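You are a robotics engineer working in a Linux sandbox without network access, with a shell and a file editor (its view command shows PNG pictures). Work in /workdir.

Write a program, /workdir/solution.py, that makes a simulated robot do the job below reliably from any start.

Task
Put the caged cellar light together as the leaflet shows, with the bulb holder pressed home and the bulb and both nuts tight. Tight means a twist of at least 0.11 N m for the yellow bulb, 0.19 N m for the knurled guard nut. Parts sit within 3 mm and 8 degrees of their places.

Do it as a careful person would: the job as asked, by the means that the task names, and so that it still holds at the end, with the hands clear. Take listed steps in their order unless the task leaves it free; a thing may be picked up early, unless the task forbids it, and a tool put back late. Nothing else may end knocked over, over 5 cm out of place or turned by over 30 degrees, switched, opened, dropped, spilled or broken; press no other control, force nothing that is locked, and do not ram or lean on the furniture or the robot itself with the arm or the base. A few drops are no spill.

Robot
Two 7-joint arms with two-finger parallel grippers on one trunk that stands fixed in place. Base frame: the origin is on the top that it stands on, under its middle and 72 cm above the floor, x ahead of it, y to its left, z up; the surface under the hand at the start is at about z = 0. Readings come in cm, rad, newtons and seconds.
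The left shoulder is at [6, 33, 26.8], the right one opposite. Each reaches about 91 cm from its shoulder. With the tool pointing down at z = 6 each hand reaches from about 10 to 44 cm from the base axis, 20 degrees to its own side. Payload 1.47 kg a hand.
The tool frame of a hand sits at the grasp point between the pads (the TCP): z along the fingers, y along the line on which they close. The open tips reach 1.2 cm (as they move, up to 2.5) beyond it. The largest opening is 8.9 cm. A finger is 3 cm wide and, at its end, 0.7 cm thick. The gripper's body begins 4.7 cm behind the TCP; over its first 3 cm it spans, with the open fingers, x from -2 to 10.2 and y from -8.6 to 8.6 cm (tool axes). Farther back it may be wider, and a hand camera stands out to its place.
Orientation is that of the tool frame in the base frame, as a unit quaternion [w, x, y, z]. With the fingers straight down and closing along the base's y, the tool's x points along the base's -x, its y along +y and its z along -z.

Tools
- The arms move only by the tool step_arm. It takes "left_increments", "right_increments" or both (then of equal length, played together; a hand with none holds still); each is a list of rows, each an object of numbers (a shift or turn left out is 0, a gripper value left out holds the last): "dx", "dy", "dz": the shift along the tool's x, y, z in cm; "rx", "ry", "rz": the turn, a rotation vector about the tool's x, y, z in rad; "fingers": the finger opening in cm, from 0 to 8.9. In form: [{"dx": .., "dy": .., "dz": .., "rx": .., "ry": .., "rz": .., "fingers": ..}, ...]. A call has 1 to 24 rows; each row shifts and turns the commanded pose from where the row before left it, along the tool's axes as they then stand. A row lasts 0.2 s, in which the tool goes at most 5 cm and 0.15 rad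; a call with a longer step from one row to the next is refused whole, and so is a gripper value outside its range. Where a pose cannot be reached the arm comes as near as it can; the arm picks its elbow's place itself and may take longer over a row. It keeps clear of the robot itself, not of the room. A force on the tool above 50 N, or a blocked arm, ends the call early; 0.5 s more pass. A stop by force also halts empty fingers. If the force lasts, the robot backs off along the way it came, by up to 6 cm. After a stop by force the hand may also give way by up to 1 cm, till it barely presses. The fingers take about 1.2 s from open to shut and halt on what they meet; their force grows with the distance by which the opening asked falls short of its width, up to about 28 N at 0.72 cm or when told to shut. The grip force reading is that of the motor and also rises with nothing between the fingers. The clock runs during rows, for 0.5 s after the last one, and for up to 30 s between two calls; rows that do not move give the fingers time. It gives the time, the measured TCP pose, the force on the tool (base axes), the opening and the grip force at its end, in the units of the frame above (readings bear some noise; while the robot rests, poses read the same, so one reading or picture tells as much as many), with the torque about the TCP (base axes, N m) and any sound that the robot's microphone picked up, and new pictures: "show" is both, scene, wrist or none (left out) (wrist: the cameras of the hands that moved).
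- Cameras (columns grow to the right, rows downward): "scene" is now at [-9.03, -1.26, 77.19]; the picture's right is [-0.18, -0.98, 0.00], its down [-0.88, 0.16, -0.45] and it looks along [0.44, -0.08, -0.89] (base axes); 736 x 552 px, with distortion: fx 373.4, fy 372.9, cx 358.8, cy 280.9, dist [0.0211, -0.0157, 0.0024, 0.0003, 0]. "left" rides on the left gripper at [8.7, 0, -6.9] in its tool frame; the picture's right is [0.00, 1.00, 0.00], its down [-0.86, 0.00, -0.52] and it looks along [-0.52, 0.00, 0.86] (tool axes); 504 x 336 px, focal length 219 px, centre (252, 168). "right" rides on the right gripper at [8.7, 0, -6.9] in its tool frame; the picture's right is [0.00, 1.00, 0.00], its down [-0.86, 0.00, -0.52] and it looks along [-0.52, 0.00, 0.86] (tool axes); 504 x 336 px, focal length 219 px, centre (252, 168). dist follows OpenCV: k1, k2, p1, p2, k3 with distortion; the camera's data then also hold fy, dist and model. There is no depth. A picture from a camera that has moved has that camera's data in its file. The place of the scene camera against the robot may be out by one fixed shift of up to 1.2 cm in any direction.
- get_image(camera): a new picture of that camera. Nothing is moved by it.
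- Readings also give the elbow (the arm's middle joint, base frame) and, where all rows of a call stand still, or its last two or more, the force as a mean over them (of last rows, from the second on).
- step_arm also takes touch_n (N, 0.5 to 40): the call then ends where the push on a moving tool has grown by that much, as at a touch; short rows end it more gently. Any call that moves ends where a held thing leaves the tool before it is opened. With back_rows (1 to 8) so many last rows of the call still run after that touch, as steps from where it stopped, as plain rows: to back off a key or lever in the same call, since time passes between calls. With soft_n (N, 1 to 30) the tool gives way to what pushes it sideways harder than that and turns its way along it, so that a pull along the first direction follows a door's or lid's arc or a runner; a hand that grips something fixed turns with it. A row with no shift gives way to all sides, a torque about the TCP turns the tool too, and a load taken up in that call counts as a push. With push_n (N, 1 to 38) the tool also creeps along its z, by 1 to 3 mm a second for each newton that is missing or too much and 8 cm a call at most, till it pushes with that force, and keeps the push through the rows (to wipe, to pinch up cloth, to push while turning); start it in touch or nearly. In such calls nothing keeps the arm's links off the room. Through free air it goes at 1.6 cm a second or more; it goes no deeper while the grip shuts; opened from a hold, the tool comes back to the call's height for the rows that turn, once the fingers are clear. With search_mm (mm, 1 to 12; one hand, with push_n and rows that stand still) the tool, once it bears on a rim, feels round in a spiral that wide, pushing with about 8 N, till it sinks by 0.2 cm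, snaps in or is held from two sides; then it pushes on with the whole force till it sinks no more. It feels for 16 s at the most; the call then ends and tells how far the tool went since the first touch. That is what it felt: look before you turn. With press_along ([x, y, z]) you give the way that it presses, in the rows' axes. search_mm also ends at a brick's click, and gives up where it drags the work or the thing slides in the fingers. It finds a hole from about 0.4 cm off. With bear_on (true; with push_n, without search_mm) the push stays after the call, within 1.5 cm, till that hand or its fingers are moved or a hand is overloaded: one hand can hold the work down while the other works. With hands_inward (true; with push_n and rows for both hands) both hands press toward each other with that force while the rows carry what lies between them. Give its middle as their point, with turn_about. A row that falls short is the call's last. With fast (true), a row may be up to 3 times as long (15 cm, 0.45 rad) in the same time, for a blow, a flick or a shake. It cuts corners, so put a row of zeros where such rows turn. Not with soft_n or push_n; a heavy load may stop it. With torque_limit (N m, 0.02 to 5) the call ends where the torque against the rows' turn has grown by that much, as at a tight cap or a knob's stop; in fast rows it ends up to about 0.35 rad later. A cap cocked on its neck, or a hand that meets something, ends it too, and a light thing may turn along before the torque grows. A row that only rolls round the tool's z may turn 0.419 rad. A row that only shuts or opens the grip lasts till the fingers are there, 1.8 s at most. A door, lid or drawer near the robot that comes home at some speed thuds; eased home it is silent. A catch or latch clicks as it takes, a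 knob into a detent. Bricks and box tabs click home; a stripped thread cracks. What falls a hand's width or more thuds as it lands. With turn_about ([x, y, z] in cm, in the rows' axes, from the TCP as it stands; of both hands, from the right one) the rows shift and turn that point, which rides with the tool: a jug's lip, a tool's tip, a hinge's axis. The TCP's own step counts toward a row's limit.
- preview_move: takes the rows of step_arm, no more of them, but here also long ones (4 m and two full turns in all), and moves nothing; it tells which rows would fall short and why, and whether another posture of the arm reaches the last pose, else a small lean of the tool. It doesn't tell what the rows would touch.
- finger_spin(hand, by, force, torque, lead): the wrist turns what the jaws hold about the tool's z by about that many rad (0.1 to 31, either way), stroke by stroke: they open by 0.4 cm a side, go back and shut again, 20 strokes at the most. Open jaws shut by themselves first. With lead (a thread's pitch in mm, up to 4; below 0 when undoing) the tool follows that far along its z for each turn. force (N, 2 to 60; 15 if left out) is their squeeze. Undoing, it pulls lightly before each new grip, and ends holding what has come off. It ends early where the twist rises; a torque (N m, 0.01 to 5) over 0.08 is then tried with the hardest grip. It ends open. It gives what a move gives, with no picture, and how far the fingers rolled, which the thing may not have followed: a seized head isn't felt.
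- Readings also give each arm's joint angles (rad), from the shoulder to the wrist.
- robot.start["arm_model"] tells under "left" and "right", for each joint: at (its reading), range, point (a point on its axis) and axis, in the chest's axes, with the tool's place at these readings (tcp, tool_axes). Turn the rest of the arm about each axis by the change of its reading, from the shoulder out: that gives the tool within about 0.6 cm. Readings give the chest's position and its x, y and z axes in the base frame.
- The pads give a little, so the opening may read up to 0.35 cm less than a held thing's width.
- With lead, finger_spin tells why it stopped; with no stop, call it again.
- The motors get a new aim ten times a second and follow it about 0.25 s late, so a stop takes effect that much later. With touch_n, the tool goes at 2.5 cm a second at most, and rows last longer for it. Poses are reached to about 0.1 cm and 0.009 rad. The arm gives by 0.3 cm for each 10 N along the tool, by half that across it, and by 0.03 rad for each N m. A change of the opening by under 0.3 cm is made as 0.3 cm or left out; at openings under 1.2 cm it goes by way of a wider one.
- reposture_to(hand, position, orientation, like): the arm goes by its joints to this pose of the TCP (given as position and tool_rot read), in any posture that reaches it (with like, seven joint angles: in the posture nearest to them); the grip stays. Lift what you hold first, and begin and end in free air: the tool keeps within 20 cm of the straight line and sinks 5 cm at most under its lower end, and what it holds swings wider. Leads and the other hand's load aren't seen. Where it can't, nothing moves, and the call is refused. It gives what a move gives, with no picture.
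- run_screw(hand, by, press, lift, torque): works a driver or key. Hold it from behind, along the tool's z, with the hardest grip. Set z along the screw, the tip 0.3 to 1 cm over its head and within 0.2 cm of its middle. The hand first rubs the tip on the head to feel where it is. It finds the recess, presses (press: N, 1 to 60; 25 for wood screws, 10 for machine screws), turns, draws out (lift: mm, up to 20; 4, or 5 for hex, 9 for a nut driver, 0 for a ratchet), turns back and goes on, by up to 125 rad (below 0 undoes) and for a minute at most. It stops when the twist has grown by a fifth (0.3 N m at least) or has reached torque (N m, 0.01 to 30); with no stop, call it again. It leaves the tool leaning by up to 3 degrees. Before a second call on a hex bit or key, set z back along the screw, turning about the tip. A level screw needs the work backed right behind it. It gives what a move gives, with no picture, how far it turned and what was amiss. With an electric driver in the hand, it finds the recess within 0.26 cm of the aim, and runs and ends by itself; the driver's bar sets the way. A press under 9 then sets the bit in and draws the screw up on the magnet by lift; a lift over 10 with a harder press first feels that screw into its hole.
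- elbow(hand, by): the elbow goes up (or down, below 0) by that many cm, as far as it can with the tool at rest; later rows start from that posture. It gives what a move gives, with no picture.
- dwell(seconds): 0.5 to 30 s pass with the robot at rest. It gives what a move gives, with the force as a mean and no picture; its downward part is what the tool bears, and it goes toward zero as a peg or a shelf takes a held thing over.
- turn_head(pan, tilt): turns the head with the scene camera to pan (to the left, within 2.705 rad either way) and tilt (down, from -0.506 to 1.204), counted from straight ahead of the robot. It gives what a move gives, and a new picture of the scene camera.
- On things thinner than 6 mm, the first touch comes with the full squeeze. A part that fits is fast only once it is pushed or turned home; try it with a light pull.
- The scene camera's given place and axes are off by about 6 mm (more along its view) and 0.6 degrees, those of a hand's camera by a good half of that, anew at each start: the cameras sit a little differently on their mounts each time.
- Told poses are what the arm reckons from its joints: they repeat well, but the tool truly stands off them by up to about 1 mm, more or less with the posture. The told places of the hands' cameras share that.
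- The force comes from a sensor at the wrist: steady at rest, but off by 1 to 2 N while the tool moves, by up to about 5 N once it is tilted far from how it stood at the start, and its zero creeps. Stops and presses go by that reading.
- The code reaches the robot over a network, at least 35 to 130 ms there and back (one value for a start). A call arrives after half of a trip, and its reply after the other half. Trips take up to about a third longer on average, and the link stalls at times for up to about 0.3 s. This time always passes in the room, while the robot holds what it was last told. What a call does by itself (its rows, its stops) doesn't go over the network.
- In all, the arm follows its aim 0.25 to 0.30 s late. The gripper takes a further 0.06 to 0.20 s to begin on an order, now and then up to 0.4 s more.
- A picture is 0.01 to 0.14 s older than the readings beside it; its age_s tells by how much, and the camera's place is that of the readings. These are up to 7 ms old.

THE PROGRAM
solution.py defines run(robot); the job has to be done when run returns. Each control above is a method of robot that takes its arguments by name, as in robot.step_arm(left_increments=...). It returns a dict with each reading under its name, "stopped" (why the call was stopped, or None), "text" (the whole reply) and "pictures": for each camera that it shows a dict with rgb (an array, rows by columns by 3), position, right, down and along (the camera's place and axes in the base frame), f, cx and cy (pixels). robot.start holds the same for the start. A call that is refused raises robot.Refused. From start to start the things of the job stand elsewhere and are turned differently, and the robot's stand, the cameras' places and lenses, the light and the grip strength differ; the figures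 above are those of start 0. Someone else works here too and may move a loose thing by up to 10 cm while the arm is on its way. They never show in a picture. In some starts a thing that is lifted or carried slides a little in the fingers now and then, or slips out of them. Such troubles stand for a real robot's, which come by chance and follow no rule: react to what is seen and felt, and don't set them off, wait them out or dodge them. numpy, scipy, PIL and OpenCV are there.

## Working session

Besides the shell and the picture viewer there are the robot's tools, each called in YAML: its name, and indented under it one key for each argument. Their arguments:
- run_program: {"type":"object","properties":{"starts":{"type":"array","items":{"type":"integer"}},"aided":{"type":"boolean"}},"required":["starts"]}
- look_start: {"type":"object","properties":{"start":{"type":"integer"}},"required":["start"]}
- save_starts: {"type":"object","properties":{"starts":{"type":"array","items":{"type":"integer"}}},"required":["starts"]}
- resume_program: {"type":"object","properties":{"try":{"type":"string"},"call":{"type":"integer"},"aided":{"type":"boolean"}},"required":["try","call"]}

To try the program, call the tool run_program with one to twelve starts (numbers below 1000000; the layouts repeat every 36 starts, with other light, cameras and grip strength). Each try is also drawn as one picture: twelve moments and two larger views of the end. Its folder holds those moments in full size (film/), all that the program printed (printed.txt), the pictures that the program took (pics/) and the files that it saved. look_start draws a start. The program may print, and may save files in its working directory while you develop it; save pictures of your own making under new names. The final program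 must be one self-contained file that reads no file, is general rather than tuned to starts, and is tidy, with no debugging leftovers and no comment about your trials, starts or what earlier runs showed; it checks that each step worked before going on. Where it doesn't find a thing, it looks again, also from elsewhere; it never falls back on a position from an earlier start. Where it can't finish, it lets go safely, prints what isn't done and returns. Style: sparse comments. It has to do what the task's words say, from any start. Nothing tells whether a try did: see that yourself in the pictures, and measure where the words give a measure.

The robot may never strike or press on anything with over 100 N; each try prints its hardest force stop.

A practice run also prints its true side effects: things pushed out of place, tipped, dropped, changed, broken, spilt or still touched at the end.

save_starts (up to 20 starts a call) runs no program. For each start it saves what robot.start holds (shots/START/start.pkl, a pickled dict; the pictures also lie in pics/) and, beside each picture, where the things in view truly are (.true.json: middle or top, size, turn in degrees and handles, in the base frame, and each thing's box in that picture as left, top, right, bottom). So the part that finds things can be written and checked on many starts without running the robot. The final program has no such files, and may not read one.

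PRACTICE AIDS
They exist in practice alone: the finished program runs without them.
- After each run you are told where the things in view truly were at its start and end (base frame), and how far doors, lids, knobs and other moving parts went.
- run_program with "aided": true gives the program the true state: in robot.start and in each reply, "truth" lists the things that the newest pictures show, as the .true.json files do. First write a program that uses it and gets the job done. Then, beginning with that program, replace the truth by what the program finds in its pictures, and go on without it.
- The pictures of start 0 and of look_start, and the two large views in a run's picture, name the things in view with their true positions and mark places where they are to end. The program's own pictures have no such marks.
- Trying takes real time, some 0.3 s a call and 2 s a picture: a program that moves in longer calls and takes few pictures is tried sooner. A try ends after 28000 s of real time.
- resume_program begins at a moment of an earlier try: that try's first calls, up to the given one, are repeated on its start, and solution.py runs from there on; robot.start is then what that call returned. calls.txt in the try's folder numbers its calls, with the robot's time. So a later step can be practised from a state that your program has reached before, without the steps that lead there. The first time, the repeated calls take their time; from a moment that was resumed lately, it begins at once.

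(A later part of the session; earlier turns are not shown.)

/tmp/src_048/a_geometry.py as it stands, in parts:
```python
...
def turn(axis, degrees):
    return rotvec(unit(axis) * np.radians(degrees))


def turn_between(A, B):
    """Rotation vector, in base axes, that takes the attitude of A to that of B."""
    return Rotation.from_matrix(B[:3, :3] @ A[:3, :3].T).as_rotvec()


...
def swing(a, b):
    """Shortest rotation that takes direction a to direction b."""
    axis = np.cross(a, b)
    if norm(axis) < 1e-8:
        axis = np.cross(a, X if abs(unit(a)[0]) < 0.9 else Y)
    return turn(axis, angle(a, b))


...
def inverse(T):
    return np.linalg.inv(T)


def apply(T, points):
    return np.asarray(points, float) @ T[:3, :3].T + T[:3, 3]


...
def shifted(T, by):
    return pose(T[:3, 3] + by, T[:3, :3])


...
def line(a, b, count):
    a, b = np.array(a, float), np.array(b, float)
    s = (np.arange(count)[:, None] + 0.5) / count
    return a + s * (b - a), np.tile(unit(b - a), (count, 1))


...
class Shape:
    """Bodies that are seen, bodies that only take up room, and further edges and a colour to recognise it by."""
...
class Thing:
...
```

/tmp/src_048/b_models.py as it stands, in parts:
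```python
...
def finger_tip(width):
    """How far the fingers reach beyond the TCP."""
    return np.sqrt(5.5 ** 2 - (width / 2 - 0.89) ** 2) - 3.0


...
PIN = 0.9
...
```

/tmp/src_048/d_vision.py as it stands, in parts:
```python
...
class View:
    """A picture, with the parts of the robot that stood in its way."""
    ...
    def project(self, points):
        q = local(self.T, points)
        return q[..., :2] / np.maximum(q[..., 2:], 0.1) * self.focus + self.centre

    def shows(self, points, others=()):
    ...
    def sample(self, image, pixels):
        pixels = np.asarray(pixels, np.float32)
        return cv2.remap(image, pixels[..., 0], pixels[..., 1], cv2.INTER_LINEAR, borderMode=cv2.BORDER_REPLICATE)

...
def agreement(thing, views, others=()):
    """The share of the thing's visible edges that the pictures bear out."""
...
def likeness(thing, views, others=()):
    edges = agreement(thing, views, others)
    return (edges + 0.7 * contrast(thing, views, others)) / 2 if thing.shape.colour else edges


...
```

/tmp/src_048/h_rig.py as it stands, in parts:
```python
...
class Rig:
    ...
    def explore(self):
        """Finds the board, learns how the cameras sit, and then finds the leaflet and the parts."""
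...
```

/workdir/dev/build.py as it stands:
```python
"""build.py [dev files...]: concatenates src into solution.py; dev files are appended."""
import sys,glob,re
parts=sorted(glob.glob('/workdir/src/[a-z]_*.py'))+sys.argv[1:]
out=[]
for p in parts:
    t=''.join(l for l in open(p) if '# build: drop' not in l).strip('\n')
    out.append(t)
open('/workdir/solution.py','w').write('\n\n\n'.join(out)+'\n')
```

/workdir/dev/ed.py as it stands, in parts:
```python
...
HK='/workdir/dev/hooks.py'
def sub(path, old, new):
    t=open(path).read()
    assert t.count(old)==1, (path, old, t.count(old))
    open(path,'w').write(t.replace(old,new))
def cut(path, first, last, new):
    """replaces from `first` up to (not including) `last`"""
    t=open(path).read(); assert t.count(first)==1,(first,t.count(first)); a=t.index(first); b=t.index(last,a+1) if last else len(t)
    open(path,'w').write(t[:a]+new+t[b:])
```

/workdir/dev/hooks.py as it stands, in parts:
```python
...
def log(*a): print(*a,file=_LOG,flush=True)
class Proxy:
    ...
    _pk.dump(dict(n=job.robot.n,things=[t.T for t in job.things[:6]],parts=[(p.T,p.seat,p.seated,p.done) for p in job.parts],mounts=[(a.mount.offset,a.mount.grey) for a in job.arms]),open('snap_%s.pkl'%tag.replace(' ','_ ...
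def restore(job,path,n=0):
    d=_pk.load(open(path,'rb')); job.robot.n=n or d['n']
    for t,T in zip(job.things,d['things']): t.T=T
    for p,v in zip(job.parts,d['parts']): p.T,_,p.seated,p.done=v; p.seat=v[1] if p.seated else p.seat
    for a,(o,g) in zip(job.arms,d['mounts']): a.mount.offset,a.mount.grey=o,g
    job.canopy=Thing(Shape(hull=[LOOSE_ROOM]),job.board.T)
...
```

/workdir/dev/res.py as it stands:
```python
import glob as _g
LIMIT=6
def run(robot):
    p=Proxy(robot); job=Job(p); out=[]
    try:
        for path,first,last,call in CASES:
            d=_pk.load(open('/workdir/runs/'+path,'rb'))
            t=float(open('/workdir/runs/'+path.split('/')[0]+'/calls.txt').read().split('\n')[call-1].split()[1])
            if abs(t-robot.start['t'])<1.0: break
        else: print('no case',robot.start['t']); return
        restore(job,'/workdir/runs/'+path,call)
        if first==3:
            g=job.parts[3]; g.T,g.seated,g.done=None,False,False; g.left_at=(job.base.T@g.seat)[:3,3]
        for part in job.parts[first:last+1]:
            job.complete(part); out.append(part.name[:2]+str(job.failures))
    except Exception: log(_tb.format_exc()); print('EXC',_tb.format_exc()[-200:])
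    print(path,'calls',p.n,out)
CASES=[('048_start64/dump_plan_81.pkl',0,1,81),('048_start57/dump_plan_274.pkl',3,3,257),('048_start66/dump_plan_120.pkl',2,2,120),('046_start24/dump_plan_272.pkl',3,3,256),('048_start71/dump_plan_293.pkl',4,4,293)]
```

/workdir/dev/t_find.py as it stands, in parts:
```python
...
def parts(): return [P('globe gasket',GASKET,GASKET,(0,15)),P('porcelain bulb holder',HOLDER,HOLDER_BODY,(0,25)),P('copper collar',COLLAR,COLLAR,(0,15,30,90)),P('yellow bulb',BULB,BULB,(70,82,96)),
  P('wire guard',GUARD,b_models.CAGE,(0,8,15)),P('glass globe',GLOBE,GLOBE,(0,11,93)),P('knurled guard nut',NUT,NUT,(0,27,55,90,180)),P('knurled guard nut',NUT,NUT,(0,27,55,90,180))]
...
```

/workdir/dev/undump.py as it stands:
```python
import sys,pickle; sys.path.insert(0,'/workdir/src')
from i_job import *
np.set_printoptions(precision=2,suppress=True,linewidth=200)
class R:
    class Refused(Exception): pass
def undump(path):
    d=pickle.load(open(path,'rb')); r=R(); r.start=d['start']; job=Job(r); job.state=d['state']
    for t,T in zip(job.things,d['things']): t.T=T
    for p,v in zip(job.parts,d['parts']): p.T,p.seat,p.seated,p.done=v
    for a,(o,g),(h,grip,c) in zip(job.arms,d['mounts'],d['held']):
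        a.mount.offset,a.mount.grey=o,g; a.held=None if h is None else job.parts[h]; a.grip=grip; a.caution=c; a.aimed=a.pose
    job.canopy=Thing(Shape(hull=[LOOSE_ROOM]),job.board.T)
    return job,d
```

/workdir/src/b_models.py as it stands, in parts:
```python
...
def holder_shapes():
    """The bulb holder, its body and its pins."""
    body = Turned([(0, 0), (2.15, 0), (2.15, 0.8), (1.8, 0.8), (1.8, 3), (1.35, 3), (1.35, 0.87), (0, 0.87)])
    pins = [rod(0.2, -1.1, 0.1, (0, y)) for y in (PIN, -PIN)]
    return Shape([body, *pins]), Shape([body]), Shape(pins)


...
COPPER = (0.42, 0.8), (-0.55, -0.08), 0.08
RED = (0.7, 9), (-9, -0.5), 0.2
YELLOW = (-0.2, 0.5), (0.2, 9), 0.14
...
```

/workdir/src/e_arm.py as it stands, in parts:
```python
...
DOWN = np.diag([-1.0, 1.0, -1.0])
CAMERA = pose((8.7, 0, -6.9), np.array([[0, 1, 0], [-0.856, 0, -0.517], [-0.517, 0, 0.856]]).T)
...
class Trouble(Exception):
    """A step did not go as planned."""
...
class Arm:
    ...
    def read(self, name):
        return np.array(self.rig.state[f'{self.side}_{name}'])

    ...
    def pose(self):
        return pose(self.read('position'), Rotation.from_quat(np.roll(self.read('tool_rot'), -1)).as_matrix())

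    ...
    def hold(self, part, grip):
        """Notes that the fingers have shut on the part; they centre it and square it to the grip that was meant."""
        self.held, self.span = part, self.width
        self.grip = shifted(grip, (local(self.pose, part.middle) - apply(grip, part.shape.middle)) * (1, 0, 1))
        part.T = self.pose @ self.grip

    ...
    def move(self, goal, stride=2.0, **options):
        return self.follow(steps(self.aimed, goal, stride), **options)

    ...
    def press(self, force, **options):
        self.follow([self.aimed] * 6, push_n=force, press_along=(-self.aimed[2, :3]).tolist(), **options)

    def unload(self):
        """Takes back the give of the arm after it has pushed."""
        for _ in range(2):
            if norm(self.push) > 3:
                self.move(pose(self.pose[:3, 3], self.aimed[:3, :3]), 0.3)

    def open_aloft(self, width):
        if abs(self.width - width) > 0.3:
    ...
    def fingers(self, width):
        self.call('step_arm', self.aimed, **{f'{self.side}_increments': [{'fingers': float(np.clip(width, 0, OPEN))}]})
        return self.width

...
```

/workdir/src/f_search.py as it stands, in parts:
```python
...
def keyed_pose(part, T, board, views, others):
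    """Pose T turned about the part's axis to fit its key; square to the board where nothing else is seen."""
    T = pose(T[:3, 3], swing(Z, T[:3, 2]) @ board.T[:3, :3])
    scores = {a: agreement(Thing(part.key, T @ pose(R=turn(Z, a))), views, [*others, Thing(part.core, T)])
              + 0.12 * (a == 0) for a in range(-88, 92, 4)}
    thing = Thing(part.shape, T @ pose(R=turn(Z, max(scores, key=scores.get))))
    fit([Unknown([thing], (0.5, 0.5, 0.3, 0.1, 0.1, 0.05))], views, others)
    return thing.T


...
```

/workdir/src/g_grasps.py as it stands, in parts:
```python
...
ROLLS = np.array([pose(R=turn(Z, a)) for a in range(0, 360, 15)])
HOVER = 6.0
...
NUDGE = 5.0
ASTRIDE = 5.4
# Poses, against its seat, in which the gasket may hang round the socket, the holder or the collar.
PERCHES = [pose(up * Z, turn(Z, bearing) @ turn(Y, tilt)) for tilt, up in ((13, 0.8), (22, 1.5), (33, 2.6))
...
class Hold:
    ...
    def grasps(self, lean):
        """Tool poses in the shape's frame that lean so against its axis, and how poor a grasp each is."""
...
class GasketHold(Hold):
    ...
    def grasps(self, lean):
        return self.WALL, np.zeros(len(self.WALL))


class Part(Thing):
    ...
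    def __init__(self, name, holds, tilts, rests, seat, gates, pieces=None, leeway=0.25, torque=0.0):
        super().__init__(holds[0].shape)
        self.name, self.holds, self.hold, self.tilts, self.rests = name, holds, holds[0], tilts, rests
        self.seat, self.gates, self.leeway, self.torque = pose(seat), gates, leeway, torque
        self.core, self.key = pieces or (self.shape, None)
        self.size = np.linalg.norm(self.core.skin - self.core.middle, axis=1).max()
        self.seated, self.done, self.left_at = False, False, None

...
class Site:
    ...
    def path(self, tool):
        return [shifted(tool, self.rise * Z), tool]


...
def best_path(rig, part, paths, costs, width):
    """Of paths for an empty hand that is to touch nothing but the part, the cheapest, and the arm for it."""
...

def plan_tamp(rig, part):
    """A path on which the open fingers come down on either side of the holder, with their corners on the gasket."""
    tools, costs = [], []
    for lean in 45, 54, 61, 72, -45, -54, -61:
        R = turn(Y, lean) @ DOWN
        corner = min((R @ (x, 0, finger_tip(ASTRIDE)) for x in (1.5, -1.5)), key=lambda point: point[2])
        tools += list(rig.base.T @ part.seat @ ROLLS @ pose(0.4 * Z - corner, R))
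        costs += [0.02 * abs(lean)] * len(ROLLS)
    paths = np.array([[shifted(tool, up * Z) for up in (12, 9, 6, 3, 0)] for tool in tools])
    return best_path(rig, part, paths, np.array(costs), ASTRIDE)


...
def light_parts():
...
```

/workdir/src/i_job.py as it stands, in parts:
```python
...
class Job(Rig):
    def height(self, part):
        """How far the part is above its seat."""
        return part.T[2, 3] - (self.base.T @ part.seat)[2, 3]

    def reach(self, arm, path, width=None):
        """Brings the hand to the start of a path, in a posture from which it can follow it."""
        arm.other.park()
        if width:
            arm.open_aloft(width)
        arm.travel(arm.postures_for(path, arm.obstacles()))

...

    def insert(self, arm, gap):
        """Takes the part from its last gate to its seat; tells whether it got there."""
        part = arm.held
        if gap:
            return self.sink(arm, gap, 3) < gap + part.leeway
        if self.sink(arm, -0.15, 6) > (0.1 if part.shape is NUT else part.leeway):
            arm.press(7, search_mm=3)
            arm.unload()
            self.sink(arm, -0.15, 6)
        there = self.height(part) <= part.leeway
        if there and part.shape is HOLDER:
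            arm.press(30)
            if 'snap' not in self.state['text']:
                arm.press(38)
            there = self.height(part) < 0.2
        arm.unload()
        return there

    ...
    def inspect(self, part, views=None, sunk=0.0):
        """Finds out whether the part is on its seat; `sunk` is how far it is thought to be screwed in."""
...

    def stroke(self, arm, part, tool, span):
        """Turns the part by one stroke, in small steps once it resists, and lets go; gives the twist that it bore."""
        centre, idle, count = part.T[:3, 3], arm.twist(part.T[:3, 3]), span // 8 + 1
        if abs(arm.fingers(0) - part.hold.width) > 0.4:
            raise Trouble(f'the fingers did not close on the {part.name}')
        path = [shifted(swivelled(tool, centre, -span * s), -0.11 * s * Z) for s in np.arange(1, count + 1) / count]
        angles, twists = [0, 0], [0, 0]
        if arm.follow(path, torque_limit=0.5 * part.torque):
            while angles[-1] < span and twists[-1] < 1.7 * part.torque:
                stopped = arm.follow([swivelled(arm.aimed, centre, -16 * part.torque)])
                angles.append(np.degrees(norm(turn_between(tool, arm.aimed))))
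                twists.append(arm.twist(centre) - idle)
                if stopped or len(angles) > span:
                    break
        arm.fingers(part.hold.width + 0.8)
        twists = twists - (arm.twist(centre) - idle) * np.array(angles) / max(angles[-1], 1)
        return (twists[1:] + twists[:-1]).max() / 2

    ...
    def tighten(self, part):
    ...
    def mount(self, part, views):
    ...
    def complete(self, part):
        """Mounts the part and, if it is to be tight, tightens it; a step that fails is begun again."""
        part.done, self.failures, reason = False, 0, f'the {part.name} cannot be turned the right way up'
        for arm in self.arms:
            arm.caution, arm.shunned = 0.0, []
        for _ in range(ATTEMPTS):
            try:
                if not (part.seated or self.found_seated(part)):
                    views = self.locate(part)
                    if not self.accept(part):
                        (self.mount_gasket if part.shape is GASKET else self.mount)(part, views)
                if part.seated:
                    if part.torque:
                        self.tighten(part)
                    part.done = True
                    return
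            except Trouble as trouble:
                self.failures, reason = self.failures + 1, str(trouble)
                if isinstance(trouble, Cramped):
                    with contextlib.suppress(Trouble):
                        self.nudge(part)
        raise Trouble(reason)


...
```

```bash
cd /workdir && cat > dev/t_key.py <<'EOF'
import sys,json,glob; sys.path.insert(0,'/workdir/dev')
from undump import *
from PIL import Image
def load(job,run,names,width=5.85):
    out=[]
    for n in names:
        f=glob.glob('/workdir/runs/%s/pics/%03d_*.json'%(run,n))[0]; side=f.split('_')[-1][:-5]
        s=json.load(open(f)); s['rgb']=np.array(Image.open(f[:-4]+'png').convert('RGB'))
        u,_,v=np.linalg.svd(np.array([s['right'],s['down'],s['along']]).T)
        tool=pose(s['position'],u@v)@inverse(CAMERA)
        out.append(View(s,job.arms[side=='right'].mount,tool,width,[]))
    return out
if __name__=='__main__':
  for run,dump,names in (('049_start64',154,(168,176,183)),('049_start64',250,(280,283,287)),('049_start64',116,(128,131,135)),('049_start64',92,(100,103,107))):
    job,d=undump('/workdir/runs/%s/dump_plan_%d.pkl'%(run,dump)); part=job.parts[0]; views=load(job,run,names)
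    others=[t for t in job.known if t is not part]
    T=part.T; T0=pose(T[:3,3],swing(Z,T[:3,2])@job.board.T[:3,:3])
    print(run,dump,'chosen',np.degrees(turn_between(T0,T)@T[:3,2]))
    for v in views+[None]:
        print(np.array([agreement(Thing(part.key,T0@pose(R=turn(Z,a))),[v] if v else views,[*others,Thing(part.core,T0)]) for a in range(-88,92,8)]))
    for v in views:
        pts=apply(T,np.array([(0,y,z) for y in (PIN,-PIN) for z in (-.4,-.8)]))
        print(v.shows(pts,[Thing(part.core,T)]).astype(int),(v.sample(v.hues,v.project(pts)[None])[0]-v.mount.grey).T.round(2).tolist())
EOF
export OMP_NUM_THREADS=1 OPENBLAS_NUM_THREADS=1; python dev/t_key.py
```

```text
049_start64 154 chosen -2.4154778114795747
[0.17 0.12 0.11 0.1  0.12 0.12 0.14 0.14 0.13 0.15 0.14 0.14 0.11 0.12 0.12 0.12 0.11 0.1  0.15 0.15 0.13 0.17 0.14]
[0.02 0.01 0.01 0.04 0.07 0.05 0.   0.   0.   0.   0.   0.   0.06 0.1  0.06 0.02 0.   0.   0.   0.04 0.05 0.04 0.02]
[0.18 0.08 0.09 0.05 0.05 0.06 0.05 0.03 0.03 0.08 0.12 0.12 0.09 0.05 0.1  0.09 0.06 0.09 0.17 0.2  0.14 0.18 0.16]
[0.2  0.11 0.12 0.09 0.11 0.11 0.11 0.09 0.09 0.13 0.15 0.15 0.13 0.11 0.14 0.12 0.09 0.11 0.18 0.2  0.16 0.21 0.18]
[1 1 1 1] [[0.08, 0.09, 0.16, 0.12], [0.0, -0.02, 0.24, 0.06]]
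[0 0 0 0] [[0.11, 0.1, 0.08, 0.02], [-0.04, 0.0, -0.04, -0.1]]
[1 1 1 1] [[0.08, 0.15, 0.08, 0.08], [-0.02, 0.02, -0.03, -0.03]]
049_start64 250 chosen 83.17656824748815
[0.26 0.17 0.17 0.18 0.12 0.1  0.09 0.09 0.1  0.1  0.11 0.1  0.08 0.09 0.09 0.08 0.11 0.11 0.1  0.16 0.21 0.23 0.26]
[0.18 0.14 0.15 0.12 0.05 0.03 0.04 0.07 0.1  0.11 0.04 0.08 0.14 0.14 0.16 0.13 0.11 0.12 0.13 0.17 0.24 0.28 0.21]
[0.11 0.1  0.09 0.08 0.07 0.07 0.07 0.07 0.07 0.09 0.07 0.04 0.07 0.06 0.07 0.04 0.03 0.09 0.12 0.13 0.15 0.16 0.12]
[0.23 0.17 0.17 0.16 0.1  0.09 0.09 0.09 0.11 0.12 0.1  0.09 0.12 0.11 0.12 0.1  0.1  0.13 0.14 0.19 0.25 0.27 0.24]
[1 1 1 1] [[0.21, 0.14, 0.22, 0.15], [0.2, 0.16, 0.16, 0.14]]
[1 1 1 1] [[0.25, 0.21, 0.29, 0.25], [0.32, 0.18, 0.36, 0.21]]
[1 1 1 1] [[0.29, 0.27, 0.29, 0.28], [0.23, 0.21, 0.26, 0.26]]
049_start64 116 chosen -11.19615284361039
[0.13 0.08 0.09 0.07 0.1  0.11 0.13 0.14 0.19 0.22 0.21 0.19 0.14 0.11 0.1  0.05 0.1  0.15 0.13 0.1  0.13 0.12 0.11]
[0.01 0.02 0.02 0.01 0.03 0.05 0.07 0.08 0.1  0.08 0.12 0.11 0.09 0.04 0.02 0.02 0.01 0.01 0.02 0.01 0.01 0.01 0.01]
[0.08 0.1  0.11 0.06 0.03 0.03 0.12 0.1  0.11 0.18 0.24 0.11 0.09 0.07 0.12 0.14 0.11 0.09 0.1  0.17 0.11 0.08 0.08]
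[0.1  0.1  0.1  0.07 0.07 0.08 0.15 0.15 0.17 0.23 0.26 0.18 0.14 0.1  0.11 0.11 0.11 0.11 0.11 0.14 0.12 0.1  0.1 ]
[1 1 1 1] [[0.12, 0.1, 0.14, 0.11], [0.06, 0.08, 0.12, 0.08]]
[0 0 1 1] [[0.03, 0.04, 0.05, 0.09], [-0.04, -0.02, 0.02, 0.03]]
[1 1 1 1] [[0.26, 0.24, 0.26, 0.24], [0.31, 0.3, 0.32, 0.3]]
049_start64 92 chosen -20.609801652506793
[0.01 0.02 0.03 0.03 0.05 0.05 0.07 0.12 0.08 0.11 0.12 0.07 0.03 0.08 0.07 0.06 0.04 0.03 0.03 0.03 0.01 0.01 0.01]
[0.1  0.07 0.05 0.05 0.1  0.16 0.15 0.14 0.24 0.18 0.1  0.11 0.14 0.1  0.07 0.06 0.07 0.08 0.09 0.09 0.11 0.09 0.08]
[0.07 0.07 0.05 0.05 0.04 0.05 0.04 0.13 0.23 0.18 0.04 0.09 0.09 0.06 0.06 0.04 0.09 0.09 0.07 0.06 0.05 0.06 0.06]
[0.07 0.06 0.05 0.05 0.08 0.11 0.11 0.16 0.22 0.19 0.11 0.11 0.1  0.1  0.08 0.07 0.08 0.08 0.08 0.07 0.07 0.07 0.06]
[1 1 1 1] [[0.3, 0.35, 0.3, 0.33], [0.19, 0.2, 0.16, 0.21]]
[1 1 1 1] [[0.21, 0.2, 0.2, 0.2], [0.15, 0.17, 0.13, 0.14]]
[1 1 1 1] [[0.33, 0.32, 0.3, 0.28], [0.36, 0.32, 0.33, 0.32]]
```

```bash
cd /workdir && cat dev/ed.py; sed -n '286,296p' runs/049_start64/calls.txt | cut -c1-150; wc -l runs/049_start64/calls.txt
```

```text
A,B,C,D,E,F,G,H,I=['/workdir/src/'+n+'.py' for n in 'a_geometry b_models c_kinematics d_vision e_arm f_search g_grasps h_rig i_job'.split()]
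HK='/workdir/dev/hooks.py'
def sub(path, old, new):
    t=open(path).read()
    assert t.count(old)==1, (path, old, t.count(old))
    open(path,'w').write(t.replace(old,new))
def cut(path, first, last, new):
    """replaces from `first` up to (not including) `last`"""
    t=open(path).read(); assert t.count(first)==1,(first,t.count(first)); a=t.index(first); b=t.index(last,a+1) if last else len(t)
    open(path,'w').write(t[:a]+new+t[b:])
286 566.6 s get_image
287 566.7 s get_image
288 569.3 s reposture_to
289 571.4 s reposture_to
290 572.8 s reposture_to
291 574.0 s reposture_to
292 578.1 s reposture_to
293 578.2 s get_image
294 580.9 s reposture_to
295 582.0 s reposture_to
296 582.1 s get_image
361 runs/049_start64/calls.txt
```

```bash
cd /workdir && cat > /tmp/e.py <<'EOF'
exec(open('/workdir/dev/ed.py').read())
sub(B,"    return Shape([body, *pins]), Shape([body]), Shape(pins)\n",
"""    paint = [line((0, y, -0.2), (0, y, -1), 4) for y in (PIN, -PIN)]
    return Shape([body, *pins]), Shape([body]), Shape(pins, colour=BRASS, paint=paint)
""")
sub(B,"RED = (0.7, 9)","BRASS = (0.14, 0.5), (0.12, 9), 0.1\nRED = (0.7, 9)")
sub(F,"""    \"\"\"Pose T turned about the part's axis to fit its key; square to the board where nothing else is seen.\"\"\"
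""","""    \"\"\"Pose T turned about the part's axis to fit its key; upright, and with no key seen, it is square to the board.\"\"\"
""")
sub(F,"""    scores = {a: agreement(Thing(part.key, T @ pose(R=turn(Z, a))), views, [*others, Thing(part.core, T)])
              + 0.12 * (a == 0) for a in range(-88, 92, 4)}
""","""    scores = {a: likeness(Thing(part.key, T @ pose(R=turn(Z, a))), views, [*others, Thing(part.core, T)])
              + 0.12 * (a == 0 and T[2, 2] > 0.95) for a in range(-88, 92, 4)}
""")
sub(G,"ASTRIDE = 5.4\n","# Openings at which the fingers stand on the rim of the holder, and pass on either side of it.\nON_RIM, ASTRIDE = 2.2, 5.4\n")
sub(G,"def plan_tamp(rig, part):",'''def plan_press(rig, part):
    """A path on which the finger tips come straight down on the rim of the holder."""
    tools = rig.base.T @ part.seat @ ROLLS @ pose((part.shape.high[2] + finger_tip(ON_RIM)) * Z, DOWN)
    paths = np.array([[shifted(tool, up * Z) for up in (HOVER, 3, 0)] for tool in tools])
    return best_path(rig, part, paths, np.zeros(len(paths)), ON_RIM)


def plan_tamp(rig, part):''')
sub(G,"self.seated, self.done, self.left_at = False, False, None","self.seated, self.snapped, self.done, self.left_at = False, False, False, None")
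sub(I,"""            arm.press(30)
            if 'snap' not in self.state['text']:
                arm.press(38)
            there""","""            self.press_in(arm, part)
            there""")
sub(I,"    def insert(self, arm, gap):",'''    def press_in(self, arm, part):
        for force in 30, 38:
            if not part.snapped:
                arm.press(force)
                part.snapped = 'snap' in self.state['text']

    def insert(self, arm, gap):''')
sub(I,"    def stroke(self, arm, part, tool, span):",'''    def press_home(self, part):
        """Presses once more, from straight above, on a holder that has not been heard to snap in."""
        arm, path = plan_press(self, part)
        self.reach(arm, path, ON_RIM)
        arm.move(path[-1], 0.3, touch_n=8)
        self.press_in(arm, part)
        arm.unload()
        standing_out = arm.pose[2, 3] - path[-1][2, 3]
        arm.move(path[0], 0.6)
        part.left_at = part.middle
        if not (self.inspect(part) and (part.snapped or standing_out < 0.1 and self.failures > 1)):
            raise Trouble(f'the {part.name} does not snap in')

    def stroke(self, arm, part, tool, span):''')
sub(I,"""                    if part.torque:
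                        self.tighten(part)
""","""                    if part.torque:
                        self.tighten(part)
                    elif part.shape is HOLDER and not part.snapped:
                        self.press_home(part)
""")
sub(I,"""        for _ in range(2):
            with contextlib.suppress(Trouble):
                arm, path = plan_tamp(self, part)
                self.reach(arm, path, ASTRIDE)
                arm.move(path[-1], 0.3, touch_n=8)""","""        for force in 10, 16:
            with contextlib.suppress(Trouble):
                arm, path = plan_tamp(self, part)
                self.reach(arm, path, ASTRIDE)
                arm.move(path[-1], 0.3, touch_n=force)""")
sub(HK,"LIMIT=3","LIMIT=7")
EOF
python /tmp/e.py; sed -i 's/agreement(Thing(part.key/likeness(Thing(part.key/' dev/t_key.py; export OMP_NUM_THREADS=1 OPENBLAS_NUM_THREADS=1; python dev/t_key.py | grep -v '^\[[01] [01] '
```

```text
049_start64 154 chosen -2.4154778114795747
[0.1  0.06 0.06 0.05 0.06 0.06 0.08 0.13 0.17 0.16 0.16 0.12 0.09 0.09 0.09 0.09 0.08 0.09 0.13 0.16 0.21 0.15 0.09]
[0.01 0.01 0.   0.02 0.03 0.03 0.   0.   0.   0.   0.   0.   0.03 0.05 0.03 0.01 0.   0.   0.   0.02 0.02 0.02 0.01]
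[0.15 0.04 0.05 0.02 0.03 0.03 0.03 0.01 0.02 0.04 0.06 0.07 0.05 0.05 0.05 0.06 0.14 0.19 0.24 0.3  0.28 0.28 0.21]
[0.14 0.06 0.06 0.05 0.05 0.06 0.06 0.08 0.1  0.11 0.12 0.11 0.09 0.09 0.09 0.09 0.12 0.15 0.2  0.26 0.28 0.24 0.17]
049_start64 250 chosen 83.17656824748815
[0.22 0.14 0.09 0.09 0.07 0.05 0.05 0.04 0.05 0.05 0.06 0.05 0.04 0.04 0.04 0.04 0.05 0.05 0.05 0.13 0.28 0.34 0.28]
[0.3  0.08 0.07 0.06 0.02 0.02 0.01 0.03 0.05 0.05 0.03 0.12 0.29 0.32 0.32 0.19 0.13 0.13 0.14 0.3  0.37 0.41 0.32]
[0.3  0.2  0.11 0.06 0.03 0.04 0.04 0.04 0.05 0.11 0.11 0.13 0.14 0.13 0.08 0.02 0.02 0.05 0.06 0.14 0.36 0.37 0.34]
[0.32 0.16 0.11 0.09 0.05 0.05 0.04 0.05 0.06 0.08 0.08 0.12 0.18 0.19 0.17 0.1  0.08 0.09 0.1  0.22 0.39 0.43 0.36]
049_start64 116 chosen -11.19615284361039
[0.11 0.08 0.07 0.06 0.08 0.09 0.12 0.12 0.15 0.16 0.14 0.12 0.1  0.06 0.05 0.03 0.08 0.09 0.11 0.1  0.12 0.11 0.1 ]
[0.01 0.01 0.01 0.01 0.01 0.02 0.04 0.04 0.05 0.04 0.06 0.06 0.04 0.02 0.01 0.01 0.01 0.01 0.01 0.01 0.   0.01 0.01]
[0.04 0.05 0.06 0.03 0.01 0.02 0.06 0.05 0.19 0.38 0.41 0.29 0.06 0.03 0.06 0.07 0.05 0.04 0.05 0.08 0.06 0.04 0.04]
[0.07 0.07 0.06 0.05 0.05 0.06 0.1  0.1  0.18 0.28 0.29 0.22 0.09 0.05 0.06 0.06 0.07 0.07 0.08 0.09 0.08 0.07 0.07]
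049_start64 92 chosen -20.609801652506793
[-0.01 -0.01  0.01  0.01  0.03  0.03  0.13  0.2   0.22  0.23  0.21  0.14  0.02  0.04  0.04  0.03  0.02  0.01  0.01  0.   -0.03 -0.03 -0.03]
[ 0.05  0.04  0.03  0.02  0.05  0.08  0.08  0.12  0.26  0.24  0.07  0.05  0.07  0.05  0.02  0.   -0.    0.02  0.03  0.03  0.04  0.03  0.03]
[0.03 0.03 0.02 0.02 0.02 0.03 0.06 0.31 0.41 0.38 0.3  0.06 0.04 0.03 0.03 0.02 0.04 0.05 0.04 0.03 0.02 0.03 0.03]
[0.03 0.03 0.03 0.03 0.04 0.05 0.1  0.24 0.34 0.33 0.22 0.1  0.05 0.05 0.03 0.02 0.03 0.03 0.03 0.02 0.02 0.02 0.01]
```

```bash
cd /workdir && cat > /tmp/e.py <<'EOF'
exec(open('/workdir/dev/ed.py').read())
t=open('/workdir/dev/res.py').read()
t=t[:t.index('CASES=[')]+"CASES=[('049_start64/snap_bulb_holder.pkl',0,0,290)]\n"
open('/workdir/dev/res.py','w').write(t)
sub(HK,"def restore(job,path,n=0):","def restore(job,path,n=0):\n    job.parts[0].snapped='holder' not in path")
EOF
python /tmp/e.py; python dev/build.py dev/hooks.py dev/res.py; python -c "import ast;ast.parse(open('solution.py').read())"
```

```text
(no output)
```

resume_program:
  try: "runs/049_start64"
  call: 290

```text
start 64: the program ran to its end; ended at 574 s after 0 calls; force stops 0; side effects: none; picture: runs/054_start64/film.png
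truly, at the start (base frame, cm): copper collar middle [39.8, -17.9, 0.8], turned -156.0 degrees; globe gasket middle [21.2, 18.8, 2.3], turned -90.0 degrees; glass globe middle [7.7, 7.8, 3.1], turned -88.0 degrees; wire guard middle [38.2, 16.2, 7.4], turned 96.0 degrees; porcelain bulb holder middle [31.2, -21.0, 4.2], turned -90.0 degrees; yellow bulb middle [14.3, -24.6, 2.3], turned -177.0 degrees; knurled guard nut middle [40.6, -24.4, 0.8], turned 7.0 degrees; cellar light leaflet middle [56.7, -7.5, 13.3], turned -86.0 degrees; light base middle [26.8, -6.0, 3.9], turned -90.0 degrees; light parts board middle [26.2, -6.0, 1.6], turned -90.0 degrees; barrel holder middle [39.0, 36.3, 4.0], turned -90.0 degrees; projector lamp middle [29.8, 36.3, 4.6], turned -90.0 degrees
truly, at the end (base frame, cm): copper collar middle [40.0, -17.7, 0.8], turned -157.0 degrees; globe gasket middle [21.2, 18.8, 2.3], turned -90.0 degrees; glass globe middle [7.7, 7.8, 3.1], turned -88.0 degrees; wire guard middle [38.3, 16.2, 7.4], turned 96.0 degrees; porcelain bulb holder middle [11.8, -10.2, 1.8], turned -157.0 degrees; yellow bulb middle [14.3, -24.8, 2.3], turned -133.0 degrees; knurled guard nut middle [41.4, -24.9, 0.8], turned 21.0 degrees; knurled guard nut middle [22.1, -38.3, 0.8], turned 25.0 degrees; light base middle [26.9, -6.2, 3.9], turned -92.0 degrees; light parts board middle [26.2, -6.0, 1.6], turned -90.0 degrees; cellar light leaflet middle [56.7, -7.5, 13.3], turned -86.0 degrees; projector leaflet middle [58.4, 64.0, 13.3], turned -90.0 degrees; projector base middle [24.3, 66.7, 5.9], turned -90.0 degrees; lamp hood middle [37.5, 90.5, 5.0], turned -90.0 degrees; knurled hood nut middle [21.5, 35.0, 1.8], turned -90.0 degrees; projector lamp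 middle [29.8, 36.3, 4.6], turned -90.0 degrees
no case 574.2
```

```bash
cd /workdir && cat > dev/weak.py <<'EOF'
_pi=Job.press_in
def _weak(s,arm,part):
    if arm.held: arm.press(WEAK); log('WEAK',s.height(part),'snap' in s.state['text'])
    else: _pi(s,arm,part)
Job.press_in=_weak
WEAK=21
def run(robot):
    p=Proxy(robot); job=Job(p)
    try:
        job.explore(); job.complete(job.parts[0]); print('snapped',job.parts[0].snapped,job.failures)
    except Exception: log(_tb.format_exc()); print('EXC',_tb.format_exc()[-200:])
EOF
sed -i 's/there = self.height(part) < 0.2$/there = self.height(part) < 0.3/' src/i_job.py; python dev/build.py dev/hooks.py dev/weak.py
```

```text
(no output)
```

run_program:
  starts: [1,21]

```text
start 1: the program ran to its end; ended at 205 s after 108 calls; force stops 0; side effects: none; picture: runs/055_start1/film.png
truly, at the start (base frame, cm): copper collar middle [19.9, -31.0, 1.6], turned 143.0 degrees; globe gasket middle [26.2, 13.8, 2.3], turned -90.0 degrees; glass globe middle [45.3, -5.6, 6.1], turned -144.0 degrees; wire guard middle [40.5, 13.8, 7.7], turned 94.0 degrees; porcelain bulb holder middle [36.2, -26.0, 4.2], turned -90.0 degrees; yellow bulb middle [42.9, -40.5, 1.7], turned -60.0 degrees; knurled guard nut middle [27.2, -37.9, 2.0], turned 165.0 degrees; knurled guard nut middle [18.6, -21.3, 0.8], turned -73.0 degrees; light base middle [31.8, -11.0, 3.9], turned -90.0 degrees; cellar light leaflet middle [61.5, -13.1, 13.3], turned -91.0 degrees; light parts board middle [31.2, -11.0, 1.6], turned -90.0 degrees
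truly, at the end (base frame, cm): copper collar middle [19.9, -31.0, 1.6], turned 143.0 degrees; globe gasket middle [26.3, 13.8, 2.3], turned -90.0 degrees; glass globe middle [45.4, -5.6, 6.1], turned -144.0 degrees; wire guard middle [40.6, 13.8, 7.7], turned 94.0 degrees; porcelain bulb holder middle [31.4, -10.8, 6.5], turned -90.0 degrees; yellow bulb middle [43.0, -40.5, 1.7], turned -59.0 degrees; knurled guard nut middle [27.3, -37.9, 2.0], turned 165.0 degrees; knurled guard nut middle [18.6, -21.3, 0.8], turned -73.0 degrees; light base middle [32.0, -10.8, 3.9], turned -90.0 degrees; light parts board middle [31.3, -11.0, 1.6], turned -90.0 degrees; cellar light leaflet middle [61.5, -13.1, 13.3], turned -91.0 degrees; lamp hood middle [42.5, 85.5, 5.0], turned -90.0 degrees; projector base middle [29.3, 61.7, 5.9], turned -90.0 degrees; projector leaflet middle [63.4, 59.0, 13.3], turned -90.0 degrees; projector lamp middle [34.8, 31.3, 4.6], turned -90.0 degrees; knurled hood nut middle [26.5, 30.0, 1.8], turned -90.0 degrees
snapped False 2

start 21: the program ran to its end; ended at 205 s after 109 calls; force stops 0; side effects: none; picture: runs/055_start21/film.png
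truly, at the start (base frame, cm): copper collar middle [43.6, -23.5, 0.8], turned 114.0 degrees; globe gasket middle [26.2, 13.8, 2.3], turned -90.0 degrees; glass globe middle [16.4, -1.9, 5.6], turned 15.0 degrees; wire guard middle [36.0, 9.0, 7.7], turned -90.0 degrees; porcelain bulb holder middle [36.2, -26.0, 4.2], turned -90.0 degrees; yellow bulb middle [43.1, -37.7, 1.7], turned 40.0 degrees; knurled guard nut middle [22.6, -42.7, 0.8], turned -17.0 degrees; knurled guard nut middle [37.4, -40.5, 2.0], turned 155.0 degrees; light base middle [31.8, -11.0, 3.9], turned -90.0 degrees; light parts board middle [31.2, -11.0, 1.6], turned -90.0 degrees; cellar light leaflet middle [59.5, -6.8, 13.3], turned -90.0 degrees
truly, at the end (base frame, cm): copper collar middle [43.6, -23.5, 0.8], turned 114.0 degrees; globe gasket middle [26.2, 13.9, 2.3], turned -90.0 degrees; glass globe middle [16.4, -1.9, 5.6], turned 15.0 degrees; wire guard middle [36.0, 9.1, 7.7], turned -90.0 degrees; porcelain bulb holder middle [31.3, -10.7, 6.5], turned -91.0 degrees; yellow bulb middle [43.1, -37.7, 1.7], turned 40.0 degrees; knurled guard nut middle [22.6, -42.7, 0.8], turned -17.0 degrees; knurled guard nut middle [37.4, -40.5, 2.0], turned 155.0 degrees; light base middle [31.9, -10.7, 3.9], turned -91.0 degrees; light parts board middle [31.2, -10.9, 1.6], turned -90.0 degrees; cellar light leaflet middle [59.5, -6.8, 13.3], turned -90.0 degrees; lamp hood middle [42.5, 85.5, 5.0], turned -90.0 degrees; projector base middle [29.3, 61.7, 5.9], turned -90.0 degrees; projector leaflet middle [63.4, 59.0, 13.3], turned -90.0 degrees; projector lamp middle [34.8, 31.3, 4.6], turned -90.0 degrees; knurled hood nut middle [26.5, 30.0, 1.8], turned -90.0 degrees
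snapped False 2
```

```bash
cd /workdir && for s in 1 21; do grep -n -A48 "push_n': 21" runs/055_start$s/log.txt | grep -v "repost" | cut -c1-190; echo; done
```

```text
66:  #57 t123 step_a r 6 {'push_n': 21, 'press_along': [-0.0, 0.02, 1.0]} [ 31.42 -10.91   9.04] F [-6.7 -5.  20.1] Tz 0.000 w 3.52  heard: snap
67-WEAK 0.01953113972073517 True
68-  #58 t124 step_a r 3  [ 31.38 -10.94   9.05] F [ 0.6 -0.6  4.5] Tz -0.010 w 3.52 
69-  #59 t125 step_a r 1  [ 31.38 -10.94   9.05] F [ 0.6 -0.4  4.4] Tz -0.010 w 3.52 
70-  #60 t126 step_a r 1  [ 31.37 -10.95   9.03] F [ 0.3 -0.4 -0.5] Tz 0.000 w 4.23 
71-  #61 t127 step_a r 1  [ 31.38 -10.95   9.03] F [ 0.3 -0.4 -0.7] Tz 0.000 w 5.24 
72-  #62 t129 step_a r 4 {'touch_n': 8} [ 31.32 -11.03  10.35] F [ 0.2 -0.3 -0.7] Tz 0.000 w 5.24 
73-  #63 t130 step_a r 3  [ 31.27 -10.92  12.71] F [ 0.1 -0.1 -0.3] Tz 0.000 w 5.24 
74-SEAT bulb holder [0.05 0.03 0.04] tilt 1.4 yaw 0.3 like 0.54 2 True base [ 31.36 -10.91   0.02] 0.3 o004
78-  #69 t137 step_a r 1  [ 31.33 -10.86  20.29] F [ 0.3  0.1 -0.4] Tz 0.000 w 2.24 
81-  #72 t144 step_a r 20 {'touch_n': 8} [ 31.39 -10.85  11.04] F [ 0.3 -0.3  0.6] Tz 0.000 w 2.24 
82-  #73 t145 step_a r 6 {'push_n': 30, 'press_along': [0.0, 0.0, 1.0]} [ 31.53 -10.64  10.99] F [-8.2 -5.  30.6] Tz 0.020 w 2.01 
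83-  #74 t147 step_a r 6 {'push_n': 38, 'press_along': [-0.0, -0.0, 1.0]} [ 31.57 -10.6   10.98] F [-10.7  -6.9  37.9] Tz 0.010 w 2.04 
84-  #75 t149 step_a r 4  [ 31.46 -10.78  10.95] F [ 0.9 -0.5 10. ] Tz 0.000 w 2.24 
85-  #76 t150 step_a r 2  [ 31.39 -10.89  10.99] F [ 2.3 -0.7  4.5] Tz -0.020 w 2.19 
86-  #77 t153 step_a r 11  [ 31.19 -11.06  16.86] F [ 0.5 -0.2 -0.5] Tz -0.010 w 2.19 
90-SEAT bulb holder [ 0.04 -0.01 -0.04] tilt 0.8 yaw 0.1 like 0.59 2 True base [ 31.48 -10.85   0.02] 0.1 o005
91-TROUBLE the bulb holder does not snap in
94-  #85 t165 step_a r 20 {'touch_n': 8} [ 31.54 -10.81  11.  ] F [0.4 0.2 0.1] Tz 0.000 w 2.19 
95-  #86 t168 step_a r 6 {'push_n': 30, 'press_along': [0.0, -0.0, 1.0]} [ 31.69 -10.71  11.01] F [-6.7 -7.2 28.9] Tz -0.220 w 1.6 
96-  #87 t170 step_a r 6 {'push_n': 38, 'press_along': [-0.0, -0.0, 1.0]} [ 31.8  -10.65  10.97] F [ -7.2 -10.8  39. ] Tz 0.060 w 2.01 
97-  #88 t172 step_a r 4  [ 31.73 -10.69  11.02] F [ 1.9  2.1 11.9] Tz 0.010 w 1.89 
98-  #89 t173 step_a r 2  [ 31.53 -10.82  11.03] F [ 1.6 -0.1  1.2] Tz 0.000 w 2.19 STOP stopped in row 2 (right hand): the held thing left the tool
99-  #90 t176 step_a r 10  [ 31.47 -10.83  17.  ] F [ 0.5  0.1 -0.1] Tz 0.000 w 2.24 
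103-SEAT bulb holder [ 0.03 -0.01 -0.05] tilt 0.8 yaw 0.3 like 0.58 2 True base [ 31.55 -10.83   0.02] 0.3 o006
104-TROUBLE the bulb holder does not snap in
107-  #98 t189 step_a r 20 {'touch_n': 8} [ 31.54 -10.81  11.05] F [ 0.3  0.1 -0.5] Tz 0.000 w 2.24 
108-  #99 t191 step_a r 6 {'push_n': 30, 'press_along': [0.0, -0.0, 1.0]} [ 31.79 -10.69  10.87] F [-5.7 -7.1 28.1] Tz 0.000 w 2.81 
109-  #100 t193 step_a r 6 {'push_n': 38, 'press_along': [-0.0, -0.0, 1.0]} [ 31.84 -10.62  10.94] F [-10.1 -11.4  41.4] Tz 0.030 w 2.01 
110-  #101 t195 step_a r 5  [ 31.72 -10.63  11.02] F [2.3 3.2 9.4] Tz 0.010 w 1.8 
111-  #102 t196 step_a r 1  [ 31.64 -10.74  11.03] F [ 1.2 -0.8  1.1] Tz 0.020 w 2.19 STOP stopped in row 1 (right hand): the held thing left the tool
112-  #103 t199 step_a r 11  [ 31.49 -10.94  17.07] F [ 0.  -0.1 -0.5] Tz 0.000 w 2.19 

67:  #59 t124 step_a r 6 {'push_n': 21, 'press_along': [-0.01, 0.01, 1.0]} [ 31.21 -10.82   9.03] F [-4.3 -7.3 19.8] Tz 0.050 w 3.52  heard: snap
68-WEAK 0.004395932599623009 True
69-  #60 t126 step_a r 3  [ 31.18 -10.84   9.03] F [ 0.8 -0.5  5.4] Tz 0.000 w 3.52 
70-  #61 t126 step_a r 1  [ 31.17 -10.84   9.03] F [2.9 0.7 2.9] Tz -0.010 w 3.52 
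71-  #62 t127 step_a r 1  [ 31.06 -10.99   8.97] F [-0.2 -0.3  0.7] Tz 0.010 w 4.24 
72-  #63 t129 step_a r 1  [ 31.07 -10.99   8.97] F [-0.1 -0.2  0.6] Tz 0.010 w 5.24 
73-  #64 t130 step_a r 4 {'touch_n': 8} [ 31.1  -10.95  10.5 ] F [ 0.1 -0.2  0.1] Tz 0.010 w 5.24 
74-  #65 t131 step_a r 3  [ 31.05 -11.04  12.62] F [ 0.1 -0.2 -0.1] Tz 0.000 w 5.24 
75-SEAT bulb holder [0.03 0.02 0.01] tilt 0.9 yaw -1.3 like 0.55 2 True base [ 31.12 -10.94   0.01] -1.3 o005
79-  #71 t140 step_a r 1  [ 31.04 -11.02  20.15] F [0.4 0.4 0.2] Tz 0.010 w 2.24 
82-  #74 t146 step_a r 20 {'touch_n': 8} [ 31.15 -10.93  11.06] F [ 0.2 -0.2  1.6] Tz 0.000 w 2.24 
83-  #75 t149 step_a r 6 {'push_n': 30, 'press_along': [0.0, 0.0, 1.0]} [ 31.29 -10.69  11.03] F [-8.8 -5.1 31.7] Tz -0.020 w 1.92 
84-  #76 t150 step_a r 6 {'push_n': 38, 'press_along': [0.0, -0.0, 1.0]} [ 31.33 -10.65  11.02] F [-10.6  -6.5  37.8] Tz -0.020 w 1.96 
85-  #77 t152 step_a r 4  [ 31.28 -10.74  11.03] F [ 0.3  1.8 13.2] Tz -0.010 w 1.84 
86-  #78 t153 step_a r 2  [ 31.21 -10.84  11.02] F [2.6 1.8 4.8] Tz -0.010 w 1.76 
87-  #79 t154 step_a r 11  [ 30.94 -11.    11.77] F [-0.1 -0.5  0.2] Tz 0.000 w 2.16 STOP stopped in row 2 (right hand): the held thing left the tool
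91-SEAT bulb holder [ 0.03 -0.01 -0.01] tilt 0.3 yaw -1.5 like 0.66 2 True base [ 31.25 -10.88   0.01] -1.5 o006
92-TROUBLE the bulb holder does not snap in
95-  #87 t166 step_a r 20 {'touch_n': 8} [ 31.26 -10.86  11.04] F [ 0.  -0.3  1.7] Tz 0.010 w 2.16 
96-  #88 t169 step_a r 6 {'push_n': 30, 'press_along': [0.0, -0.0, 1.0]} [ 31.52 -10.76  10.98] F [-3.9 -6.  25.9] Tz 0.040 w 2.2 
97-  #89 t171 step_a r 6 {'push_n': 38, 'press_along': [-0.0, -0.01, 1.0]} [ 31.52 -10.7   11.02] F [ -9.7 -11.5  41.5] Tz -0.050 w 1.64 
98-  #90 t173 step_a r 5  [ 31.31 -10.78  11.05] F [ 0.3 -0.2  1.5] Tz 0.000 w 2.2 STOP stopped in row 5 (right hand): the held thing left the tool
99-  #91 t176 step_a r 10  [ 31.25 -10.87  16.98] F [-0.1  0.2  0.5] Tz 0.010 w 2.2 
103-SEAT bulb holder [0.01 0.01 0.03] tilt 0.5 yaw -1.1 like 0.62 2 True base [ 31.39 -10.82   0.02] -1.1 o007
104-TROUBLE the bulb holder does not snap in
107-  #99 t190 step_a r 21 {'touch_n': 8} [ 31.38 -10.82  11.03] F [-1.1 -0.8  3.9] Tz 0.010 w 2.2 
108-  #100 t192 step_a r 6 {'push_n': 30, 'press_along': [0.0, -0.0, 1.0]} [ 31.63 -10.72  10.91] F [-3.1 -7.9 27. ] Tz 0.080 w 2.6 
109-  #101 t194 step_a r 6 {'push_n': 38, 'press_along': [-0.0, 0.0, 1.0]} [ 31.7  -10.69  10.99] F [ -6.4 -11.4  39.4] Tz 0.070 w 2.0 
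110-  #102 t195 step_a r 4  [ 31.62 -10.68  11.05] F [-1.1 -1.2  4.7] Tz 0.020 w 1.24 STOP stopped in row 3 (right hand): the held thing left the tool
111-  #103 t196 step_a r 1  [ 31.74 -10.64  11.02] F [0.9 0.1 3.5] Tz 0.010 w 2.16 
112-  #104 t199 step_a r 10  [ 31.26 -10.77  16.93] F [ 0.  -0.1  0.3] Tz 0.010 w 2.16 
```

```bash
cd /workdir && cat > /tmp/e.py <<'EOF'
exec(open('/workdir/dev/ed.py').read())
sub(G,"# Openings at which the fingers stand on the rim of the holder, and pass on either side of it.\nON_RIM, ASTRIDE = 2.2, 5.4\n","ASTRIDE = 5.4\n")
cut(G,"def plan_press(rig, part):","def plan_tamp(",'''def plan_press(rig, part):
    """A path on which the open fingers come straight down round the seated part."""
    tools = rig.base.T @ part.seat @ ROLLS @ part.hold.grasps(0)[0][0]
    paths = np.array([[shifted(tool, up * Z) for up in (HOVER, 3, 0.1)] for tool in tools])
    return best_path(rig, part, paths, np.zeros(len(paths)), part.hold.opening)


''')
cut(I,"    def press_home(self, part):","    def stroke(",'''    def press_home(self, part):
        """Grips a holder that has not been heard to snap in from straight above, and presses it once more."""
        arm, path = plan_press(self, part)
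        self.reach(arm, path, part.hold.opening)
        if not arm.move(path[-1], 0.3, touch_n=6) and abs(arm.fingers(0) - part.hold.width) < 0.4:
            self.press_in(arm, part)
            arm.unload()
        arm.fingers(part.hold.opening)
        arm.move(path[0], 0.6)
        if not (self.inspect(part) and (part.snapped or self.failures > 2)):
            raise Trouble(f'the {part.name} does not snap in')

''')
sub('/workdir/dev/weak.py','WEAK=21','WEAK=14')
EOF
python /tmp/e.py; python dev/build.py dev/hooks.py dev/weak.py; cd src; python -c "
from i_job import *
p=light_parts()[0]; print(p.hold.grasps(0)[0][:,:3,3])"
```

```text
[[ 0.          0.          3.52419579]
 [ 0.          0.          3.82419579]
 [ 0.          0.          4.07419579]
 [ 0.5         0.          3.52419579]
 [-0.5         0.          3.52419579]
 [ 0.5         0.          3.82419579]
 [-0.5         0.          3.82419579]
 [ 0.9         0.          3.82419579]
 [-0.9         0.          3.82419579]
 [ 0.9         0.          4.07419579]
 [-0.9         0.          4.07419579]]
```

run_program:
  starts: [2]

```text
start 2: the program ran to its end; ended at 1125 s after 603 calls; force stops 0; side effects: none; picture: runs/056_start2/film.png
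truly, at the start (base frame, cm): copper collar middle [18.8, -12.5, 1.4], turned -99.0 degrees; globe gasket middle [26.2, 13.8, 2.3], turned -90.0 degrees; glass globe middle [16.5, -1.7, 5.6], turned 8.0 degrees; wire guard middle [43.3, 10.8, 7.4], turned -136.0 degrees; porcelain bulb holder middle [36.2, -26.0, 4.2], turned -90.0 degrees; yellow bulb middle [49.0, -3.5, 1.8], turned -125.0 degrees; knurled guard nut middle [17.7, -21.8, 0.8], turned -178.0 degrees; knurled guard nut middle [19.2, -34.8, 0.8], turned 131.0 degrees; light base middle [31.8, -11.0, 3.9], turned -90.0 degrees; light parts board middle [31.2, -11.0, 1.6], turned -90.0 degrees; cellar light leaflet middle [62.3, -10.1, 13.3], turned -89.0 degrees; barrel holder middle [44.0, 31.3, 4.0], turned -90.0 degrees; projector lamp middle [34.8, 31.3, 4.6], turned -90.0 degrees
truly, at the end (base frame, cm): copper collar middle [18.4, -12.5, 0.8], turned -100.0 degrees; globe gasket middle [26.2, 12.7, 2.3], turned -91.0 degrees; glass globe middle [16.5, -1.7, 5.6], turned 8.0 degrees; wire guard middle [44.3, 10.0, 7.3], turned -132.0 degrees; porcelain bulb holder middle [35.7, -26.1, 4.8], turned -89.0 degrees; yellow bulb middle [49.0, -3.5, 1.8], turned -125.0 degrees; knurled guard nut middle [17.7, -21.8, 0.8], turned -178.0 degrees; knurled guard nut middle [19.2, -34.8, 0.8], turned 131.0 degrees; light base middle [31.9, -12.3, 3.9], turned -91.0 degrees; light parts board middle [31.0, -12.2, 1.6], turned -91.0 degrees; cellar light leaflet middle [62.3, -10.1, 13.3], turned -89.0 degrees; lamp hood middle [42.5, 85.5, 5.0], turned -90.0 degrees; projector base middle [29.3, 61.7, 5.9], turned -90.0 degrees; projector leaflet middle [63.4, 59.0, 13.3], turned -90.0 degrees
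EXC ~^^^^^^
  File "solution.py", line 2380, in g
    if s.failures>=LIMIT: raise Abort('too many failures')
                          ^^^^^^^^^^^^^^^^^^^^^^^^^^^^^^^^
<run_path>.Abort: too many failures
```

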